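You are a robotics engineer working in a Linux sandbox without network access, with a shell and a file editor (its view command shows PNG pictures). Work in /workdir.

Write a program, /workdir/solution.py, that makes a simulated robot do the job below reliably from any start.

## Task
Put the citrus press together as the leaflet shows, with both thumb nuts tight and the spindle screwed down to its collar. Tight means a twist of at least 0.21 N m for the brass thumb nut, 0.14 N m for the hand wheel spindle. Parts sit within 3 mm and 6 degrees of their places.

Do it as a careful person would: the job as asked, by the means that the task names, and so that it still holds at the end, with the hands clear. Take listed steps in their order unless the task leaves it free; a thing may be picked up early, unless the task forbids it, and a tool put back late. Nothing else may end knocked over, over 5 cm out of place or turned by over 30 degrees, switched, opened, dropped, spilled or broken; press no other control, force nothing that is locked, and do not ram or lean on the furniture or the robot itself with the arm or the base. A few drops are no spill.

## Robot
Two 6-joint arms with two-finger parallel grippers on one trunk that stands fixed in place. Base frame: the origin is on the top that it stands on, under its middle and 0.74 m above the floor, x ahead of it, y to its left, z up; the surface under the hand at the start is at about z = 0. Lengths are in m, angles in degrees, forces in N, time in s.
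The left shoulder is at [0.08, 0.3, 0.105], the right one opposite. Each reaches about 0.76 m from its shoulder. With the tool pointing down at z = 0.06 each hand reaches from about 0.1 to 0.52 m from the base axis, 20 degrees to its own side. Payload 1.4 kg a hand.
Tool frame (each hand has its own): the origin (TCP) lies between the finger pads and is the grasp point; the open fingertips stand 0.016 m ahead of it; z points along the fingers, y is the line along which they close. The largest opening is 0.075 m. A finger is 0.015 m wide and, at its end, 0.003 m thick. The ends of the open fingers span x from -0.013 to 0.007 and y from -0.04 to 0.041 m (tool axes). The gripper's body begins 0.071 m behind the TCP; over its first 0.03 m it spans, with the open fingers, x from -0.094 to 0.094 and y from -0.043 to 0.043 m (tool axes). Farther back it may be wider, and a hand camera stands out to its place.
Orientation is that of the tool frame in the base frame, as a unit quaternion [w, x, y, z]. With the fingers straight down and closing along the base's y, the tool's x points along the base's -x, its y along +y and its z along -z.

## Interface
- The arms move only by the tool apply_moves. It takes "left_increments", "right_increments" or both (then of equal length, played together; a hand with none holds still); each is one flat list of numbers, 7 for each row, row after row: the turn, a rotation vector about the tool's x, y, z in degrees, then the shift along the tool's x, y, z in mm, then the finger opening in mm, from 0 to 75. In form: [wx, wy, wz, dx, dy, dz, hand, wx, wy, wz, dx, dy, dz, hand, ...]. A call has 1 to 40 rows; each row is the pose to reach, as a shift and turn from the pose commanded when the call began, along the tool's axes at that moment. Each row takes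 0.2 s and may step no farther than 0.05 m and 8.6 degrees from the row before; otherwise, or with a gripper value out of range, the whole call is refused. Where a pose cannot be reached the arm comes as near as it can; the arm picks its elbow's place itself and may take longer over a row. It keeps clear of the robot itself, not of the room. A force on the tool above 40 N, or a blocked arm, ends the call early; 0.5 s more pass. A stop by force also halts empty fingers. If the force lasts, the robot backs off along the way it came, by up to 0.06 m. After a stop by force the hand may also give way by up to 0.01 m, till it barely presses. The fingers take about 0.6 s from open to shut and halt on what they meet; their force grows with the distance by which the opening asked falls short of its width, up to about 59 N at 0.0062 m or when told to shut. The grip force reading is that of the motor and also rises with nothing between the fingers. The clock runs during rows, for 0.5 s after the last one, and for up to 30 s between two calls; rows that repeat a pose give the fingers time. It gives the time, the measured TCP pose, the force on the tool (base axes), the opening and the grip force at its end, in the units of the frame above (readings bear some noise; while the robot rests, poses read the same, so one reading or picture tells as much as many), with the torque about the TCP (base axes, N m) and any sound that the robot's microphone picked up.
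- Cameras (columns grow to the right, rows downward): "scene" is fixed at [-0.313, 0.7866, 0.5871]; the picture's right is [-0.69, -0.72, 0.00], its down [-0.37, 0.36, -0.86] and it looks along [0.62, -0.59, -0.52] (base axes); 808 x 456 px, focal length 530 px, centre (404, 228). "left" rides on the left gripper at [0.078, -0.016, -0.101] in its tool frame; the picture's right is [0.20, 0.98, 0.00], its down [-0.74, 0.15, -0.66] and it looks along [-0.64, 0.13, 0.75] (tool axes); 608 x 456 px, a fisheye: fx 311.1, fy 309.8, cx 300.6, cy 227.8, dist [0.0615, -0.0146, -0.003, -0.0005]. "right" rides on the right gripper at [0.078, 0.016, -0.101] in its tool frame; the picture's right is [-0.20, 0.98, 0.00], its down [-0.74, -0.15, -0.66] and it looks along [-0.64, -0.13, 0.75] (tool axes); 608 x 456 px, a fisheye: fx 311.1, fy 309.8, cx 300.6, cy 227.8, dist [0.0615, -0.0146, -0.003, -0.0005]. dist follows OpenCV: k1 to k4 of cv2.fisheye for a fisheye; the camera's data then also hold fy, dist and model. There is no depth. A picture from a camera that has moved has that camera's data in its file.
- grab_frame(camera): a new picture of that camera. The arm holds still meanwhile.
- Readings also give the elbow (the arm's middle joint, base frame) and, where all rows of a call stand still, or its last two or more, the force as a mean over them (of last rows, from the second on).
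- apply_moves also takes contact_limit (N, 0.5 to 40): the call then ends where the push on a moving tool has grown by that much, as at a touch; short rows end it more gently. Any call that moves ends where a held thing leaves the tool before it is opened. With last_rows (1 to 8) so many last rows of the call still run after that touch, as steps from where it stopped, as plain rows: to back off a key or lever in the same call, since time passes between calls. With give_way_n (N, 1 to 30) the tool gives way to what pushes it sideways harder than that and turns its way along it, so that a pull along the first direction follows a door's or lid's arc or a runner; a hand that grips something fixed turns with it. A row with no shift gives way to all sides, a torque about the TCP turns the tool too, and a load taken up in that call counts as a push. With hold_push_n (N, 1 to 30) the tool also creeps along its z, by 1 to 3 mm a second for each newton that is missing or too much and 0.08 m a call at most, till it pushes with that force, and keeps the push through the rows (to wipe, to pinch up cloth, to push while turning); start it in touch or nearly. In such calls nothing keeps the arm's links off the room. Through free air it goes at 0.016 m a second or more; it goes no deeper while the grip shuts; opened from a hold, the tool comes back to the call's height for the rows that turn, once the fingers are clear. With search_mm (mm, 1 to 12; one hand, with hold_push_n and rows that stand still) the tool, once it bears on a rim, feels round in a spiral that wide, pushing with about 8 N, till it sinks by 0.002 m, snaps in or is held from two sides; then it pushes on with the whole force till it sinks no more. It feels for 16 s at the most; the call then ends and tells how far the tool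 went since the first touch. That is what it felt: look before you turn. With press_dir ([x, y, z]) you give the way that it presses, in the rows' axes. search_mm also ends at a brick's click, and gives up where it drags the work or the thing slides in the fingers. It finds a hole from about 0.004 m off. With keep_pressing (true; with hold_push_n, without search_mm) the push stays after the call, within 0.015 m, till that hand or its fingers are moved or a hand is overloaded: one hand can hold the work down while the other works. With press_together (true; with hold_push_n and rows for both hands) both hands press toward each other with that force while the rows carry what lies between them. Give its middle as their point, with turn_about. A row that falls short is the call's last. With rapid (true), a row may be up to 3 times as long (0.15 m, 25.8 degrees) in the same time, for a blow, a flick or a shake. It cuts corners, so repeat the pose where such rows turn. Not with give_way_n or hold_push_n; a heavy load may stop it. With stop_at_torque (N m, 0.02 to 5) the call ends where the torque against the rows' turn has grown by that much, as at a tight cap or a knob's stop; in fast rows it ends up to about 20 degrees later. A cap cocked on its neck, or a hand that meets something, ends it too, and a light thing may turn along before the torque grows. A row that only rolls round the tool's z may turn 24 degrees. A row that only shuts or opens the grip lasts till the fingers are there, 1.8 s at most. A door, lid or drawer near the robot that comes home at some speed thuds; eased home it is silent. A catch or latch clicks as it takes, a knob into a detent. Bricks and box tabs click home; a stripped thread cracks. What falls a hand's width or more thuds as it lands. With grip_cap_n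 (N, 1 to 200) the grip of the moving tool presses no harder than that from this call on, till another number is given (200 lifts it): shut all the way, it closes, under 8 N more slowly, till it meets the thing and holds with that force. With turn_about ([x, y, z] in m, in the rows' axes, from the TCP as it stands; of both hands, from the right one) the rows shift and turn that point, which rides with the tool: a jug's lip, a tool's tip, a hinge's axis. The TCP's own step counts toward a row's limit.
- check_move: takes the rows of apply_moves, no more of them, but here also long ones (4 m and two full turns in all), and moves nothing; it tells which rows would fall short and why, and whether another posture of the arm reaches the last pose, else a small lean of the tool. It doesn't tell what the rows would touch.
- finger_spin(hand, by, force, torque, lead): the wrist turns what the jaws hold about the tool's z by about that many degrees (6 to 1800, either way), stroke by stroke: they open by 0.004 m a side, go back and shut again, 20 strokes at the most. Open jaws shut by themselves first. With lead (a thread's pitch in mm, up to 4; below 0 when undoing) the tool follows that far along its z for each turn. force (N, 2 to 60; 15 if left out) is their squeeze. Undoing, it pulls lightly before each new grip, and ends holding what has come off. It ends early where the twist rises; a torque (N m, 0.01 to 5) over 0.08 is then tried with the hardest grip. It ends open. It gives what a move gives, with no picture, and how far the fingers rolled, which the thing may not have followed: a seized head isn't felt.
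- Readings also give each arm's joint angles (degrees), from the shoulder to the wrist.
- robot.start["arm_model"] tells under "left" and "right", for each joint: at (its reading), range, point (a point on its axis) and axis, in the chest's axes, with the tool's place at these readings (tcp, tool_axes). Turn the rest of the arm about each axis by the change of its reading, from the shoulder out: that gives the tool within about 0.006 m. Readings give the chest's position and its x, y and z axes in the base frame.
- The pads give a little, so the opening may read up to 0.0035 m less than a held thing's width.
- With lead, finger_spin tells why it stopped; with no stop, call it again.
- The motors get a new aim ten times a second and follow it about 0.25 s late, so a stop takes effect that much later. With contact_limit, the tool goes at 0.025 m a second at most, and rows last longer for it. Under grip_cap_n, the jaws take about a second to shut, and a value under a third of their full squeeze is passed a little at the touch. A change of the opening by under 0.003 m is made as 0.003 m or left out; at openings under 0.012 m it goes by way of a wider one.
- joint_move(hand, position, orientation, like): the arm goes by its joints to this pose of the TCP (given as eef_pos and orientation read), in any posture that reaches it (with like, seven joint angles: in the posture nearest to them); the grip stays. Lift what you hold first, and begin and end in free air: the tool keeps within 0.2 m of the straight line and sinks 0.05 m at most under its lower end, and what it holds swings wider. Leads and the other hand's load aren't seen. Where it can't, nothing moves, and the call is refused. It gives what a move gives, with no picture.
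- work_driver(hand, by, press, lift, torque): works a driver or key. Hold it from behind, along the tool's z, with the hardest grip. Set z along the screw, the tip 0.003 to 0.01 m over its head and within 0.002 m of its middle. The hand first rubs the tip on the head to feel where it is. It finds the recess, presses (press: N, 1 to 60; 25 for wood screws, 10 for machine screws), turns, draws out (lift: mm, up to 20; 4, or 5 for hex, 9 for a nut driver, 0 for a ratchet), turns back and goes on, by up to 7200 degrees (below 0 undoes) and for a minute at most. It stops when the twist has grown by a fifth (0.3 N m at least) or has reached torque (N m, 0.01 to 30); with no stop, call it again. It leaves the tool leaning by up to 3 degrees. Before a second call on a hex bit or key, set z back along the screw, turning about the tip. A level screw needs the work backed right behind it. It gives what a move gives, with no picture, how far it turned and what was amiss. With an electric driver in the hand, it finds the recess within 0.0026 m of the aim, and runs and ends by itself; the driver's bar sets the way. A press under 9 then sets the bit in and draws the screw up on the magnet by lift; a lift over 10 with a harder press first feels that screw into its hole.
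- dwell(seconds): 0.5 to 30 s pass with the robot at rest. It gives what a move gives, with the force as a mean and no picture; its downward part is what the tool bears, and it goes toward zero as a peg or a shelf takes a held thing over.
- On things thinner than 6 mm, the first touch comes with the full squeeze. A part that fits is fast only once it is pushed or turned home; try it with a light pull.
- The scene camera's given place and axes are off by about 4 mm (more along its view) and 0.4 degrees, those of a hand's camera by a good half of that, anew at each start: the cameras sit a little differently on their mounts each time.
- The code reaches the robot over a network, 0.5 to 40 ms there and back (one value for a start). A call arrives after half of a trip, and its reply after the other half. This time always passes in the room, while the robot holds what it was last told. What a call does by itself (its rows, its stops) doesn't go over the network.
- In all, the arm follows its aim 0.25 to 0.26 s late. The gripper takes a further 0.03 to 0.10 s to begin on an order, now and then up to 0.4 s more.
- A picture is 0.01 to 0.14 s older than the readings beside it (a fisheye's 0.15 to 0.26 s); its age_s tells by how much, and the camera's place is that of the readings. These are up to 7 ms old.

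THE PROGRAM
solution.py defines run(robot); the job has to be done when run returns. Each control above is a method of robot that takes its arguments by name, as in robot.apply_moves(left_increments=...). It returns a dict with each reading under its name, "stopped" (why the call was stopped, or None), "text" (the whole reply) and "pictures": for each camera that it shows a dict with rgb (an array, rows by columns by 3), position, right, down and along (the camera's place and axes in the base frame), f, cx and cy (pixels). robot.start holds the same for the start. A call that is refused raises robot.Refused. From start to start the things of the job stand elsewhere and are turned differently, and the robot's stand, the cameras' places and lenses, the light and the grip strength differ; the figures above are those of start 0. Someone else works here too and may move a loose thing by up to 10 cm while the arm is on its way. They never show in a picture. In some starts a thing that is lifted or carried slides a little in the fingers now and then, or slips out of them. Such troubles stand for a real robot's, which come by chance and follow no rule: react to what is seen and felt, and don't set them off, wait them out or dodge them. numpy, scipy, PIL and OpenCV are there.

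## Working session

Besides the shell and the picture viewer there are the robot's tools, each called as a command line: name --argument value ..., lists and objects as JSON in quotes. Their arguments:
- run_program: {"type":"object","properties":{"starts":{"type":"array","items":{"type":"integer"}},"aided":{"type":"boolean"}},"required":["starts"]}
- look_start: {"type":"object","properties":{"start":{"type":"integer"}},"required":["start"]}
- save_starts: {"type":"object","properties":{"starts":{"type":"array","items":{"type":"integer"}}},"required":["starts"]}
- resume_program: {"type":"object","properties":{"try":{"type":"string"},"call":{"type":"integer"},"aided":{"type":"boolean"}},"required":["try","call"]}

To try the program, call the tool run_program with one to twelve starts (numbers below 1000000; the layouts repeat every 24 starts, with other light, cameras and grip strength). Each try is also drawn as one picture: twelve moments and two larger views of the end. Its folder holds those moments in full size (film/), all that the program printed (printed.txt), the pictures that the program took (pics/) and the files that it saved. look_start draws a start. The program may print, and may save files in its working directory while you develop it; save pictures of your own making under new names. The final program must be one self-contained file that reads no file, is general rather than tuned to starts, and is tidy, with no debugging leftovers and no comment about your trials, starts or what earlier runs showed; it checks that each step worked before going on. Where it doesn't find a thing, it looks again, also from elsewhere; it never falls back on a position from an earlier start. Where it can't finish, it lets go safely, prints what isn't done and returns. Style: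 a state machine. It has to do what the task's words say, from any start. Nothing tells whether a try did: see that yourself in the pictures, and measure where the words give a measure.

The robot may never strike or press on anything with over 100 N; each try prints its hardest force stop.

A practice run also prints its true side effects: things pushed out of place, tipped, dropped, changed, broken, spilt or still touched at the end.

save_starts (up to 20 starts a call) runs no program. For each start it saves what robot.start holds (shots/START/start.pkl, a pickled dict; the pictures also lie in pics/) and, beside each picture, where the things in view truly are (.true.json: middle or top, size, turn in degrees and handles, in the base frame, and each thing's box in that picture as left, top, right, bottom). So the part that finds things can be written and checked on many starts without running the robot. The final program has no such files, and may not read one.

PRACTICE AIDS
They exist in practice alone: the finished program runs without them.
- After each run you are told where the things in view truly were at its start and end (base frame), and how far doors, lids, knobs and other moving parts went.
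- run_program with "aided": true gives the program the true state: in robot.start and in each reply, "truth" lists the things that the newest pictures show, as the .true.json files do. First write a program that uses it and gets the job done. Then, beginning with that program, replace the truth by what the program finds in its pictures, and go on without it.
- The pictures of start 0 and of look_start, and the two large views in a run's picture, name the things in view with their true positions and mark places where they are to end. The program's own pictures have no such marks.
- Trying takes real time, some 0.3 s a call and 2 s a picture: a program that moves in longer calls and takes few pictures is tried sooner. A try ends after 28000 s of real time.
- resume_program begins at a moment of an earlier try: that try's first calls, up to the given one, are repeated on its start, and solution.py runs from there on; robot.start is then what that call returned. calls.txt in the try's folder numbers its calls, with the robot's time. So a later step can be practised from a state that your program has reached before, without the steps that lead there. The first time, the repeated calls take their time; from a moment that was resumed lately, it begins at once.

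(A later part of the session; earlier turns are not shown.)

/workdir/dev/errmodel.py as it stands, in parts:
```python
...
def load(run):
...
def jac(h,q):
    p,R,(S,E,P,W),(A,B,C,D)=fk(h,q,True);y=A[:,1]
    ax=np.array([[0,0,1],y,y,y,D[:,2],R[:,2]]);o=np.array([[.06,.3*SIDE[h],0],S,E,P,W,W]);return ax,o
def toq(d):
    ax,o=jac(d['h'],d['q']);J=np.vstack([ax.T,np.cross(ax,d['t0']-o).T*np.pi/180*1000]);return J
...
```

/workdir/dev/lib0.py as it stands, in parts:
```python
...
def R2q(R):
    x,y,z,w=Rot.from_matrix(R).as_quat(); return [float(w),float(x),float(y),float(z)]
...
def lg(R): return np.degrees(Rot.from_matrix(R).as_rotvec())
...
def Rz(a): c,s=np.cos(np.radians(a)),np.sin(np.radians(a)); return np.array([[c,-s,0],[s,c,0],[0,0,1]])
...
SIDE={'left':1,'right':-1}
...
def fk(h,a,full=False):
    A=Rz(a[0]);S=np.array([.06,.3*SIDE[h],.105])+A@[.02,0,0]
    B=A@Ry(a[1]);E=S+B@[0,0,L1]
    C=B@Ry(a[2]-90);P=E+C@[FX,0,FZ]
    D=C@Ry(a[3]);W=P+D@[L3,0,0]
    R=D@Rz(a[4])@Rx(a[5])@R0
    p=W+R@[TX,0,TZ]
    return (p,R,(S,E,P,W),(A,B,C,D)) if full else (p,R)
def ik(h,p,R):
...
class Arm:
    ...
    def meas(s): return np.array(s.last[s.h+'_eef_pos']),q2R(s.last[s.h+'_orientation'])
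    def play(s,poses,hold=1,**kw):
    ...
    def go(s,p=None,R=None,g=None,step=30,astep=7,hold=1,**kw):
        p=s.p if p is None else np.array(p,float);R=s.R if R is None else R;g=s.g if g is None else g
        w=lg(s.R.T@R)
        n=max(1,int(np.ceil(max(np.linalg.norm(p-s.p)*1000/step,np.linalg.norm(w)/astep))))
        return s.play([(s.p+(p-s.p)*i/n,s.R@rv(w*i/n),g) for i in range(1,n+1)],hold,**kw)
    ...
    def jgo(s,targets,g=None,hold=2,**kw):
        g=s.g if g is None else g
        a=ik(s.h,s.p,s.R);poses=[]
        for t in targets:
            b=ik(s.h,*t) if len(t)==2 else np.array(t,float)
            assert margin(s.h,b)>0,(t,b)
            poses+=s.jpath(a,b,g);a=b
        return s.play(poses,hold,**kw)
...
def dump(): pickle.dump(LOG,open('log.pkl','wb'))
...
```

```bash
cd /workdir/dev; python3 -c "
import pickle;print({k:round(float(x),1) for k,x in pickle.load(open('dims.pkl','rb')).items()})"; cat > em2.py <<'E'
from errmodel import *
def grav(h,q):
    p,R,(S,E,P,W),(A,B,C,D)=fk(h,q,True);ax,o=jac(h,q)
    m=[(1,1.4,(S+E)/2),(2,.9,E*.4+P*.6+C[:,2]*.055),(3,.45,W+D[:,2]*.05),(4,.4,W+R[:,2]*.0),(5,.55,W+R[:,2]*.07+R[:,0]*.008)]
    return np.array([sum(ax[j]@np.cross(c-o[j],[0,0,-9.81*k]) for l,k,c in m if l>=j) for j in range(6)])
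def feats(d):
    J=toq(d);q=np.radians(d['q']);g=grav(d['h'],d['q']);F={}
    F['off']=(J,2.);F['cam']=(np.block([[d['R0']*.25,np.zeros((3,3))],[np.zeros((3,3)),d['R0']*2]]),1.)
    F['grav']=(J*g,.5);F['gsign']=(J*np.tanh(g/.1),.3);F['dir']=(J*np.tanh((d['q']-d['qc'])/.2),.3)
    F['sin']=(np.hstack([J*np.sin(q),J*np.cos(q)]),1.);F['gain']=(J*(q-np.radians([0,0,90,45,0,0])),1.);F['sin2']=(np.hstack([J*np.sin(2*q),J*np.cos(2*q)]),.5)
    p,R,(S,E,P,W),(A,B,C,D)=fk(d['h'],d['q'],True)
    def six(Fm,o): return np.block([[Fm*.3,np.zeros((3,3))],[np.cross(Fm.T,d['t0']-o).T*17.45*.3,Fm*2]])
    F['base']=(six(np.eye(3),np.array([.06,.3*SIDE[d['h']],0])),1.)
    F['A']=(six(A,S),1.);F['B']=(six(B,E),1.);F['C']=(six(C,P),1.);F['D']=(six(D,W),1.);F['E']=(six(D@Rz(d['q'][4]),W),1.)
    return F
sets=[]
for s in(0,2,26,7,13,22):
    D=load('007_start%d'%s)
    for h in SIDE:
        X=[d for d in D if d['h']==h and d['sd'][3:].max()<.5];m=np.percentile([d['w'] for d in X],10);X=[d for d in X if d['w']>m]
        for d in X: d['F']=feats(d);d['y']=np.r_[lg(d['R']@d['R0'].T),(d['t']-d['t0'])*1000]
        g=0
        for d in X: g+=d['tag']=='cal';d['g']=g
        sets.append((s,h,X))
Wt=np.array([5,5,5,1,1,1.])
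def solve(A,y):
    w=np.ones(len(A))
    for _ in range(4):
        a=(A*Wt[:,None]*w[:,None,None]).reshape(-1,A.shape[2]);x=np.linalg.solve(a.T@a+np.eye(a.shape[1])*.6,a.T@(y*Wt*w[:,None]).ravel())
        w=1/np.sqrt(1+(((A@x-y)*Wt)**2).mean(1)/1.5)
    return x
def cv(keys):
    res=[]
    for s,h,X in sets:
        A=np.array([np.hstack([d['F'][k][0]*d['F'][k][1] for k in keys]) for d in X]);y=np.array([d['y'] for d in X]);g=np.array([d['g'] for d in X])%8
        for k in range(8):
            if (g==k).any(): res+=list(A[g==k]@solve(A[g!=k],y[g!=k])-y[g==k])
    return np.median(np.abs(res),0)*1.48
if __name__=='__main__':
  keys=['off','cam'];print(keys,cv(keys))
  for it in range(5):
    r={k:cv(keys+[k]) for k in sets[0][2][0]['F'] if k not in keys};k=min(r,key=lambda k:(r[k]*Wt).sum());keys.append(k)
    print(k,r[k],{a:round((b*Wt).sum(),1) for a,b in r.items()})
E
python3 em2.py | sed 's/np.float64//g'
```

```text
{'ph': 16.4, 'rri': 28.9, 'rro': 32.4, 'rh': 20.4, 'px': 72.3, 'r1': 8.8, 'z1': 112.0, 'r2': 4.9, 'z2': 226.1, 'r3': 3.5, 'z3': 241.6, 'cupr0': 25.6, 'cupr1': 29.0, 'cupri': 26.8, 's0': 18.8, 's1': 26.5, 'sz': 13.9, 'sri': 26.3, 'smr': 16.4, 'smz': 2.6, 'cro': 39.8, 'cri': 32.1, 'ch': 5.4, 'cb': 7.9, 'cbh': 11.4, 'ceye': 12.7, 'f0': 13.8, 'fz0': 5.9, 'f1': 30.5, 'fz1': 21.8, 'fz2': 28.0, 'fri': 33.0, 'fz3': 31.0, 'fr3': 27.2, 'fsi': 9.8, 'oz': 3.0, 'o1': 22.6, 'oz1': 23.9, 'o2': 17.5, 'oz2': 33.8, 'o3': 8.1, 'oz3': 39.4, 'dz1': 25.5, 'd2': 24.4, 'dz2': 37.4, 'd3': 22.0, 'dz3': 39.8, 'dk': 9.8, 'dkz': 45.3, 'yb': 8.0, 'yh': 5.3, 'yc': 5.9, 'yeye': 12.6, 'ybh': 13.4, 'ybz': 1.4, 'bh': 9.4, 'bx0': 35.2, 'bx1': 74.8, 'by': 20.0, 'si': 5.0, 'so': 9.1, 'ni': 3.7, 'nb': 8.6, 'nz': 5.7, 'nr': 14.0, 'nt': 15.0}
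['off', 'cam'] [0.2738 0.3364 0.3361 2.1246 1.799  2.1407]
base [0.1442 0.1407 0.2356 0.7982 0.733  0.7253] {'grav': (10.7), 'gsign': (11.3), 'dir': (10.7), 'sin': (10.4), 'gain': (10.5), 'sin2': (10.4), 'base': (4.9), 'A': (8.8), 'B': (9.4), 'C': (9.2), 'D': (9.6), 'E': (9.3)}
dir [0.1286 0.1436 0.18   0.6933 0.6834 0.7625] {'grav': (4.4), 'gsign': (4.7), 'dir': (4.4), 'sin': (4.7), 'gain': (4.6), 'sin2': (4.6), 'A': (4.7), 'B': (4.8), 'C': (4.8), 'D': (4.9), 'E': (4.8)}
grav [0.1157 0.1357 0.1613 0.6099 0.6342 0.6075] {'grav': (3.9), 'gsign': (4.2), 'sin': (4.2), 'gain': (4.2), 'sin2': (4.3), 'A': (4.3), 'B': (4.4), 'C': (4.3), 'D': (4.4), 'E': (4.4)}
gsign [0.1073 0.1288 0.1494 0.6096 0.5938 0.5932] {'gsign': (3.7), 'sin': (4.1), 'gain': (3.9), 'sin2': (4.2), 'A': (3.9), 'B': (4.0), 'C': (3.9), 'D': (4.0), 'E': (4.0)}
D [0.1024 0.1266 0.1496 0.61   0.6662 0.6312] {'sin': (4.0), 'gain': (3.8), 'sin2': (4.1), 'A': (3.9), 'B': (3.9), 'C': (3.8), 'D': (3.8), 'E': (3.8)}
```

```bash
cd /workdir/dev; cat > em3.py <<'E'
from em2 import *
np.set_printoptions(precision=2,linewidth=250,formatter={'float':lambda x:'%5.2f'%x})
keys=['off','cam','base','dir','grav','gsign'];sc=dict(off=1,cam=1,base=3,dir=1,grav=1,gsign=1)
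out={k:[] for k in keys}
for s,h,X in sets:
    A=np.array([np.hstack([d['F'][k][0]*d['F'][k][1]*sc[k] for k in keys]) for d in X]);y=np.array([d['y'] for d in X]);x=solve(A,y).reshape(-1,6)
    for k,v in zip(keys,x):
        v=v*X[0]['F'][k][1]*sc[k]*({'cam':[.25]*3+[2]*3,'base':[.3]*3+[2]*3}.get(k,1) and np.array({'cam':[.25]*3+[2]*3,'base':[.3]*3+[2]*3}.get(k,1)));out[k].append(v)
    print('%2d'%s,h[0],*[out[k][-1] for k in('off','cam','base')],np.median(np.abs(A@x.ravel()-y),0)*1.48)
for k in keys: print(k,np.mean(out[k],0),np.std(out[k],0))
print(np.std([grav(d['h'],d['q']) for s,h,X in sets for d in X],0),np.mean([grav(d['h'],d['q']) for s,h,X in sets for d in X],0))
E
python3 em3.py
```

```text
 0 l [ 0.76  0.18  0.22  0.07 -2.91 -0.40] [-0.13  0.10  0.09 -0.33  0.60 -0.09] [ 0.29 -0.82  0.15  2.41  4.83 -1.46] [ 0.06  0.06  0.07  0.22  0.40  0.43]
 0 r [-0.06 -0.05 -0.56 -3.26  0.19  0.46] [-0.00  0.13  0.07  0.87 -0.82 -1.19] [ 0.10 -0.53 -0.01 -11.65  0.80 -0.34] [ 0.09  0.11  0.14  0.56  0.50  0.53]
 2 l [-0.40  0.19 -0.03 -2.14  1.49  2.05] [-0.36  0.16  0.14  0.80  0.78  1.47] [-0.22 -0.87 -0.08 -8.63 -1.56 -1.04] [ 0.11  0.11  0.20  0.59  0.55  0.71]
 2 r [-0.30  0.75 -0.16 -2.68  1.67 -4.24] [-0.27  0.12  0.00  0.51  2.12  2.20] [-0.01 -1.48 -0.06 -6.63  1.16 -1.50] [ 0.08  0.08  0.10  0.48  0.48  0.47]
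26 l [-0.33  0.18 -0.96 -2.22  1.45  1.77] [ 0.07  0.07  0.14 -0.91  0.32  1.10] [-0.22 -0.89 -0.07 -7.98 -3.74 -2.71] [ 0.11  0.14  0.15  0.61  0.66  0.61]
26 r [-0.38  0.49 -0.41 -2.27  1.87 -4.20] [-0.08  0.08 -0.01 -0.36  1.39 -3.99] [-0.05 -1.42 -0.08 -6.10  0.63 -2.13] [ 0.09  0.10  0.14  0.42  0.72  0.30]
 7 l [ 0.29  0.73 -0.21 -0.10 -0.67  2.18] [-0.18 -0.08  0.00 -1.01  2.52  4.11] [ 0.17 -1.55  0.06  4.99 -0.96 -2.26] [ 0.05  0.11  0.17  0.76  0.22  0.45]
 7 r [ 0.13 -0.50 -0.04  2.56 -0.33  1.25] [-0.31  0.03  0.06 -0.15  2.33 -2.82] [-0.06 -0.55  0.03 14.73 -0.40 -3.51] [ 0.10  0.08  0.16  0.49  0.35  0.51]
13 l [-0.27 -0.51  0.59  1.78  1.22 -0.18] [-0.29  0.00 -0.07  2.26 -1.63 -3.00] [ 0.03 -0.71 -0.05 12.30  0.27 -1.15] [ 0.08  0.06  0.10  0.38  0.36  0.67]
13 r [ 0.35 -0.33  0.35 -3.91 -1.17 -0.15] [-0.19 -0.04 -0.04 -0.28  1.23 -3.02] [ 0.24 -0.75  0.07 -12.82  1.26  0.69] [ 0.08  0.09  0.11  0.93  0.47  0.55]
22 l [ 0.66  0.38  0.30  1.60 -2.72  0.03] [-0.03  0.05  0.01  0.73  2.05 -1.06] [ 0.36 -1.06  0.13 11.49  4.98 -1.87] [ 0.03  0.08  0.14  0.43  0.36  0.21]
22 r [ 0.04  0.62 -0.67 -3.09 -0.22  2.14] [-0.28  0.03 -0.00  1.66 -1.04 -1.28] [ 0.03 -1.08  0.01 -11.02 -0.53 -0.29] [ 0.10  0.08  0.08  0.44  0.45  0.32]
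off [ 0.04  0.18 -0.13 -1.14 -0.01  0.06] [ 0.39  0.43  0.44  2.12  1.58  2.13]
cam [-0.17  0.05  0.03  0.32  0.82 -0.63] [ 0.13  0.07  0.06  0.96  1.33  2.35]
base [ 0.06 -0.98  0.01 -1.58  0.56 -1.46] [ 0.18  0.33  0.08  9.76  2.35  1.10]
dir [ 0.14  0.03  0.03  0.03  0.07  0.04] [ 0.03  0.02  0.02  0.02  0.03  0.03]
grav [ 0.00  0.05  0.07  0.28  0.05  0.01] [ 0.00  0.01  0.05  0.12  0.19  0.02]
gsign [ 0.00  0.05 -0.00  0.03  0.19  0.03] [ 0.00  0.07  0.01  0.13  0.05  0.05]
[ 0.00  2.59  0.38  0.32  0.15  0.00] [ 0.00  3.53  5.38  0.72 -0.02  0.00]
```

```bash
cd /workdir
cat > dev/t6.py <<'E'
def run(robot):
  try:
    np.set_printoptions(precision=2,linewidth=250,formatter={'float':lambda x:'%5.2f'%x})
    for h in SIDE:
        A=Arm(robot,h);A.quiet=True
        A.jgo([[0,-20,90,55,0,0]])
        q0=np.array([0,-10,80,70,20*SIDE[h],-20*SIDE[h]]) if h=='left' else np.array([0,25,45,50,20*SIDE[h],-20*SIDE[h]])
        p,R=fk(h,q0);r=robot.joint_move(hand=h,position=list(p),orientation=R2q(R));A.last=r;A.p,A.R=p,R
        def rep(tag,q): 
            m=ik(h,*A.meas());print(h[0],tag,m-q0,'lag',q-m,A.last[h+'_force'],'%.1f'%A.last['time_s'])
        rep('jm',q0)
        for d in list(np.arange(1,9)*.3)+list(2.4-np.arange(1,9)*.3)+[5,0,-5,0]:
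            q=q0+d;A.play([(*fk(h,q),75)],hold=0);rep('%4.1f'%d,q)
        A.last=robot.dwell(seconds=2);rep('dwel',q)
        for k in range(2):
            A.play([(*fk(h,q0+d*(1 if k else -1)),75) for d in(1.2,1.2,-1.1,-1.1,.9,.9,-.8,-.8,.7,.7,-.6,-.6,.5,.5,-.4,-.4,.3,-.2,0)],hold=0);rep('dith',q0)
        for g in(60,58,54,20,10,5,0):
            A.go(g=g,hold=0);print(g,A.last[h+'_opening'],A.last[h+'_gripper_force'],A.last['time_s'])
  finally: dump()
E
cat dev/lib0.py dev/t6.py > solution.py
```

```text
(no output)
```

run_program --starts '[0]' --aided true

```text
start 0: the program crashed; ended at 16 s after 19 calls; force stops 0; side effects: none; picture: runs/008_start0/film.png
truly, at the start (base frame, m): press base middle [0.307, 0.029, 0.121], turned -95.0 degrees; steel juice cup middle [0.166, 0.151, 0.025], turned 4.0 degrees; yellow pulp sieve middle [0.282, 0.266, 0.013], turned -61.0 degrees; funnel cradle middle [0.167, 0.446, 0.006], turned -10.0 degrees; press funnel middle [0.138, -0.082, 0.022], turned -130.0 degrees; orange reamer cone middle [0.458, 0.072, 0.021], turned -145.0 degrees; press dome middle [0.346, -0.336, 0.029], turned 41.0 degrees; green yoke middle [0.417, 0.273, 0.007], turned -109.0 degrees; long black sleeve middle [0.419, -0.08, 0.055], turned -89.0 degrees; long black sleeve middle [0.42, -0.132, 0.055], turned -89.0 degrees; hand wheel spindle middle [0.22, -0.296, 0.016], turned -31.0 degrees; brass thumb nut middle [0.125, 0.09, 0.008], turned 0.0 degrees; brass thumb nut middle [0.589, 0.008, 0.008], turned 73.0 degrees; beech peg board middle [0.42, -0.142, 0.025], turned -89.0 degrees; leaflet middle [0.585, 0.399, 0.133], turned -93.0 degrees
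truly, at the end (base frame, m): press base middle [0.307, 0.029, 0.121], turned -95.0 degrees; yellow pulp sieve middle [0.282, 0.266, 0.013], turned -61.0 degrees; funnel cradle middle [0.167, 0.446, 0.006], turned -10.0 degrees; press funnel middle [0.138, -0.082, 0.022], turned -130.0 degrees; orange reamer cone middle [0.458, 0.072, 0.021], turned -145.0 degrees; press dome middle [0.346, -0.336, 0.029], turned 41.0 degrees; green yoke middle [0.417, 0.273, 0.007], turned -109.0 degrees; long black sleeve middle [0.419, -0.08, 0.055], turned -89.0 degrees; long black sleeve middle [0.42, -0.132, 0.055], turned -89.0 degrees; hand wheel spindle middle [0.22, -0.296, 0.016], turned -31.0 degrees; brass thumb nut middle [0.125, 0.09, 0.008], turned 0.0 degrees; brass thumb nut middle [0.589, 0.008, 0.008], turned 73.0 degrees; beech peg board middle [0.42, -0.142, 0.025], turned -89.0 degrees; leaflet middle [0.585, 0.399, 0.133], turned -93.0 degrees
.05] [-4.3, 0.1, -7.2] 4.2
l  0.6 [ 0.37  0.61  0.42  0.53  0.03  0.48] lag [ 0.23 -0.01  0.18  0.07  0.57  0.12] [0.8, -2.2, 1.2] 4.9
l  0.9 [ 0.66  0.57  0.69  0.66  0.41  0.60] lag [ 0.24  0.33  0.21  0.24  0.49  0.30] [-3.5, -1.4, -4.0] 5.8
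l  1.2 [ 0.82  0.79  0.98  0.67  0.89  0.84] lag [ 0.38  0.41  0.22  0.53  0.31  0.36] [1.4, -1.0, 2.5] 6.5
l  1.5 [ 1.17  1.02  1.43  1.05  0.99  0.95] lag [ 0.33  0.48  0.07  0.45  0.51  0.55] [1.5, -1.4, 1.8] 7.2
l  1.8 [ 1.43  1.05  1.99  1.04  1.24  1.35] lag [ 0.37  0.75 -0.19  0.76  0.56  0.45] [3.0, -1.6, 5.1] 8.0
l  2.1 [ 1.81  1.67  1.93  1.53  1.74  1.73] lag [ 0.29  0.43  0.17  0.57  0.36  0.37] [1.7, 0.7, 2.9] 8.7
l  2.4 [ 2.44  2.07  1.99  2.04  1.71  2.09] lag [-0.04  0.33  0.41  0.36  0.69  0.31] [1.4, -1.8, 2.6] 9.5
l  2.1 [ 2.11  2.09  2.01  2.04  1.73  2.00] lag [-0.01  0.01  0.09  0.06  0.37  0.10] [-2.1, 0.3, -3.6] 10.2
l  1.8 [ 1.94  2.01  2.04  2.04  1.84  1.87] lag [-0.14 -0.21 -0.24 -0.24 -0.04 -0.07] [2.5, -0.7, 2.2] 11.0
l  1.5 [ 1.39  1.97  2.04  1.99  1.84  1.34] lag [ 0.11 -0.47 -0.54 -0.49 -0.34  0.16] [-0.2, 2.0, -2.7] 11.7
l  1.2 [ 1.11  1.81  1.09  1.88  1.37  1.22] lag [ 0.09 -0.61  0.11 -0.68 -0.17 -0.02] [4.1, 2.0, 3.6] 12.6
l  0.9 [ 0.99  1.62  1.14  1.71  1.34  0.90] lag [-0.09 -0.72 -0.24 -0.81 -0.44  0.00] [0.1, 1.2, -2.1] 13.3
l  0.6 [ 0.69  1.28  0.94  1.40  1.19  0.78] lag [-0.09 -0.68 -0.34 -0.80 -0.59 -0.18] [1.6, 0.2, 0.4] 14.0
l  0.3 [ 0.48  0.89  0.38  0.94  0.63  0.70] lag [-0.18 -0.59 -0.08 -0.64 -0.33 -0.40] [3.8, -1.3, 5.1] 14.9
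l  0.0 [ 0.14  0.56  0.35  0.47  0.61  0.58] lag [-0.14 -0.56 -0.35 -0.47 -0.61 -0.58] [-2.6, 2.2, -6.9] 15.6
Traceback (most recent call last):
  File "solution.py", line 110, in run
    q=q0+d;A.play([(*fk(h,q),75)],hold=0);rep('%4.1f'%d,q)
           ~~~~~~^^^^^^^^^^^^^^^^^^^^^^^^
  File "solution.py", line 64, in play
    s.last=s.r.apply_moves(**{s.h+'_increments':[float(x) for x in rows]},**kw)
           ~~~~~~~~~~~~~~~^^^^^^^^^^^^^^^^^^^^^^^^^^^^^^^^^^^^^^^^^^^^^^^^^^^^^
Refused: row 1 steps farther than a row can; nothing moved
```

```bash
cd /workdir; head -50 runs/008_start0/printed.txt
```

```text
l jm [-0.18 -0.42  1.00 -0.97 -0.69  0.53] lag [ 0.18  0.42 -1.00  0.97  0.69 -0.53] [1.2, -1.1, 0.0] 3.4
l  0.3 [-0.07  0.10  0.58 -0.09 -0.15  0.35] lag [ 0.37  0.20 -0.28  0.39  0.45 -0.05] [-4.3, 0.1, -7.2] 4.2
l  0.6 [ 0.37  0.61  0.42  0.53  0.03  0.48] lag [ 0.23 -0.01  0.18  0.07  0.57  0.12] [0.8, -2.2, 1.2] 4.9
l  0.9 [ 0.66  0.57  0.69  0.66  0.41  0.60] lag [ 0.24  0.33  0.21  0.24  0.49  0.30] [-3.5, -1.4, -4.0] 5.8
l  1.2 [ 0.82  0.79  0.98  0.67  0.89  0.84] lag [ 0.38  0.41  0.22  0.53  0.31  0.36] [1.4, -1.0, 2.5] 6.5
l  1.5 [ 1.17  1.02  1.43  1.05  0.99  0.95] lag [ 0.33  0.48  0.07  0.45  0.51  0.55] [1.5, -1.4, 1.8] 7.2
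l  1.8 [ 1.43  1.05  1.99  1.04  1.24  1.35] lag [ 0.37  0.75 -0.19  0.76  0.56  0.45] [3.0, -1.6, 5.1] 8.0
l  2.1 [ 1.81  1.67  1.93  1.53  1.74  1.73] lag [ 0.29  0.43  0.17  0.57  0.36  0.37] [1.7, 0.7, 2.9] 8.7
l  2.4 [ 2.44  2.07  1.99  2.04  1.71  2.09] lag [-0.04  0.33  0.41  0.36  0.69  0.31] [1.4, -1.8, 2.6] 9.5
l  2.1 [ 2.11  2.09  2.01  2.04  1.73  2.00] lag [-0.01  0.01  0.09  0.06  0.37  0.10] [-2.1, 0.3, -3.6] 10.2
l  1.8 [ 1.94  2.01  2.04  2.04  1.84  1.87] lag [-0.14 -0.21 -0.24 -0.24 -0.04 -0.07] [2.5, -0.7, 2.2] 11.0
l  1.5 [ 1.39  1.97  2.04  1.99  1.84  1.34] lag [ 0.11 -0.47 -0.54 -0.49 -0.34  0.16] [-0.2, 2.0, -2.7] 11.7
l  1.2 [ 1.11  1.81  1.09  1.88  1.37  1.22] lag [ 0.09 -0.61  0.11 -0.68 -0.17 -0.02] [4.1, 2.0, 3.6] 12.6
l  0.9 [ 0.99  1.62  1.14  1.71  1.34  0.90] lag [-0.09 -0.72 -0.24 -0.81 -0.44  0.00] [0.1, 1.2, -2.1] 13.3
l  0.6 [ 0.69  1.28  0.94  1.40  1.19  0.78] lag [-0.09 -0.68 -0.34 -0.80 -0.59 -0.18] [1.6, 0.2, 0.4] 14.0
l  0.3 [ 0.48  0.89  0.38  0.94  0.63  0.70] lag [-0.18 -0.59 -0.08 -0.64 -0.33 -0.40] [3.8, -1.3, 5.1] 14.9
l  0.0 [ 0.14  0.56  0.35  0.47  0.61  0.58] lag [-0.14 -0.56 -0.35 -0.47 -0.61 -0.58] [-2.6, 2.2, -6.9] 15.6
Traceback (most recent call last):
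  File "solution.py", line 110, in run
    q=q0+d;A.play([(*fk(h,q),75)],hold=0);rep('%4.1f'%d,q)
           ~~~~~~^^^^^^^^^^^^^^^^^^^^^^^^
  File "solution.py", line 64, in play
    s.last=s.r.apply_moves(**{s.h+'_increments':[float(x) for x in rows]},**kw)
           ~~~~~~~~~~~~~~~^^^^^^^^^^^^^^^^^^^^^^^^^^^^^^^^^^^^^^^^^^^^^^^^^^^^^
Refused: row 1 steps farther than a row can; nothing moved
```

```bash
cd /workdir && ls -la . dev runs | head -120 && wc -l dev/*.py
```

```text
.:
total 40
drwxr-xr-x  7 agent agent 4096 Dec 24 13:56 .
drwxr-xr-x 22 root  root  4096 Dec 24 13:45 ..
drwxr-xr-x  2 agent agent 4096 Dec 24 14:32 dev
drwxr-xr-x  2 agent agent 4096 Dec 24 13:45 pics
drwxr-xr-x 15 agent agent 4096 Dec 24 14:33 runs
drwxr-xr-x 26 agent agent 4096 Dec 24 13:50 shots
-rw-r--r--  1 agent agent 6310 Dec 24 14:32 solution.py
drwxr-xr-x  3 agent agent 4096 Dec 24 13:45 start0

dev:
total 124
drwxr-xr-x 2 agent agent 4096 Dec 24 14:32 .
drwxr-xr-x 7 agent agent 4096 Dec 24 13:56 ..
-rw-r--r-- 1 agent agent 4798 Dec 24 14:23 ba.py
-rw-r--r-- 1 agent agent  693 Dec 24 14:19 camfit.py
-rw-r--r-- 1 agent agent 9380 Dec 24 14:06 cams.pkl
-rw-r--r-- 1 agent agent 1725 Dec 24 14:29 dims.pkl
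-rw-r--r-- 1 agent agent 2032 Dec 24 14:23 dims.py
-rw-r--r-- 1 agent agent 2435 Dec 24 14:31 em2.py
-rw-r--r-- 1 agent agent  884 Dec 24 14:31 em3.py
-rw-r--r-- 1 agent agent 1695 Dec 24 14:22 errmodel.py
-rw-r--r-- 1 agent agent 3767 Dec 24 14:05 fit0.py
-rw-r--r-- 1 agent agent 1494 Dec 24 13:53 kin.py
-rw-r--r-- 1 agent agent 2267 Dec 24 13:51 lay.py
-rw-r--r-- 1 agent agent 5187 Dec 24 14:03 lib0.py
-rw-r--r-- 1 agent agent 3991 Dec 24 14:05 mask_left.png
-rw-r--r-- 1 agent agent 3461 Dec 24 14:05 mask_right.png
-rw-r--r-- 1 agent agent 3546 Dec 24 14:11 plan0.py
-rw-r--r-- 1 agent agent 1446 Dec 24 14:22 prof.py
-rw-r--r-- 1 agent agent 1160 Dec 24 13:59 show.py
-rw-r--r-- 1 agent agent  569 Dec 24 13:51 t1.py
-rw-r--r-- 1 agent agent 2048 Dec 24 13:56 t2.py
-rw-r--r-- 1 agent agent 2437 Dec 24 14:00 t3.py
-rw-r--r-- 1 agent agent 1298 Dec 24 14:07 t4.py
-rw-r--r-- 1 agent agent 1591 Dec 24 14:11 t5.py
-rw-r--r-- 1 agent agent 1123 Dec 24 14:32 t6.py
-rw-r--r-- 1 agent agent 6142 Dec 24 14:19 vis0.py

runs:
total 60
drwxr-xr-x 15 agent agent 4096 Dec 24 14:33 .
drwxr-xr-x  7 agent agent 4096 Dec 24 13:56 ..
drwxr-xr-x  4 agent agent 4096 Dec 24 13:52 003_start0
drwxr-xr-x  4 agent agent 4096 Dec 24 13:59 004_start0
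drwxr-xr-x  4 agent agent 4096 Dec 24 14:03 005_start0
drwxr-xr-x  4 agent agent 4096 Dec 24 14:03 005_start24
drwxr-xr-x  4 agent agent 4096 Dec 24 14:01 005_start3
drwxr-xr-x  4 agent agent 4096 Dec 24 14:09 006_start0
drwxr-xr-x  4 agent agent 4096 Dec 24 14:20 007_start0
drwxr-xr-x  4 agent agent 4096 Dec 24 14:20 007_start13
drwxr-xr-x  4 agent agent 4096 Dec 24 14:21 007_start2
drwxr-xr-x  4 agent agent 4096 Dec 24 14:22 007_start22
drwxr-xr-x  4 agent agent 4096 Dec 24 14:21 007_start26
drwxr-xr-x  4 agent agent 4096 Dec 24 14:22 007_start7
drwxr-xr-x  4 agent agent 4096 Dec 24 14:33 008_start0
   77 dev/ba.py
   16 dev/camfit.py
   23 dev/dims.py
   43 dev/em2.py
   11 dev/em3.py
   30 dev/errmodel.py
   72 dev/fit0.py
   32 dev/kin.py
   40 dev/lay.py
   97 dev/lib0.py
   56 dev/plan0.py
   28 dev/prof.py
   22 dev/show.py
   12 dev/t1.py
   39 dev/t2.py
   44 dev/t3.py
   24 dev/t4.py
   28 dev/t5.py
   19 dev/t6.py
  101 dev/vis0.py
  814 total
```

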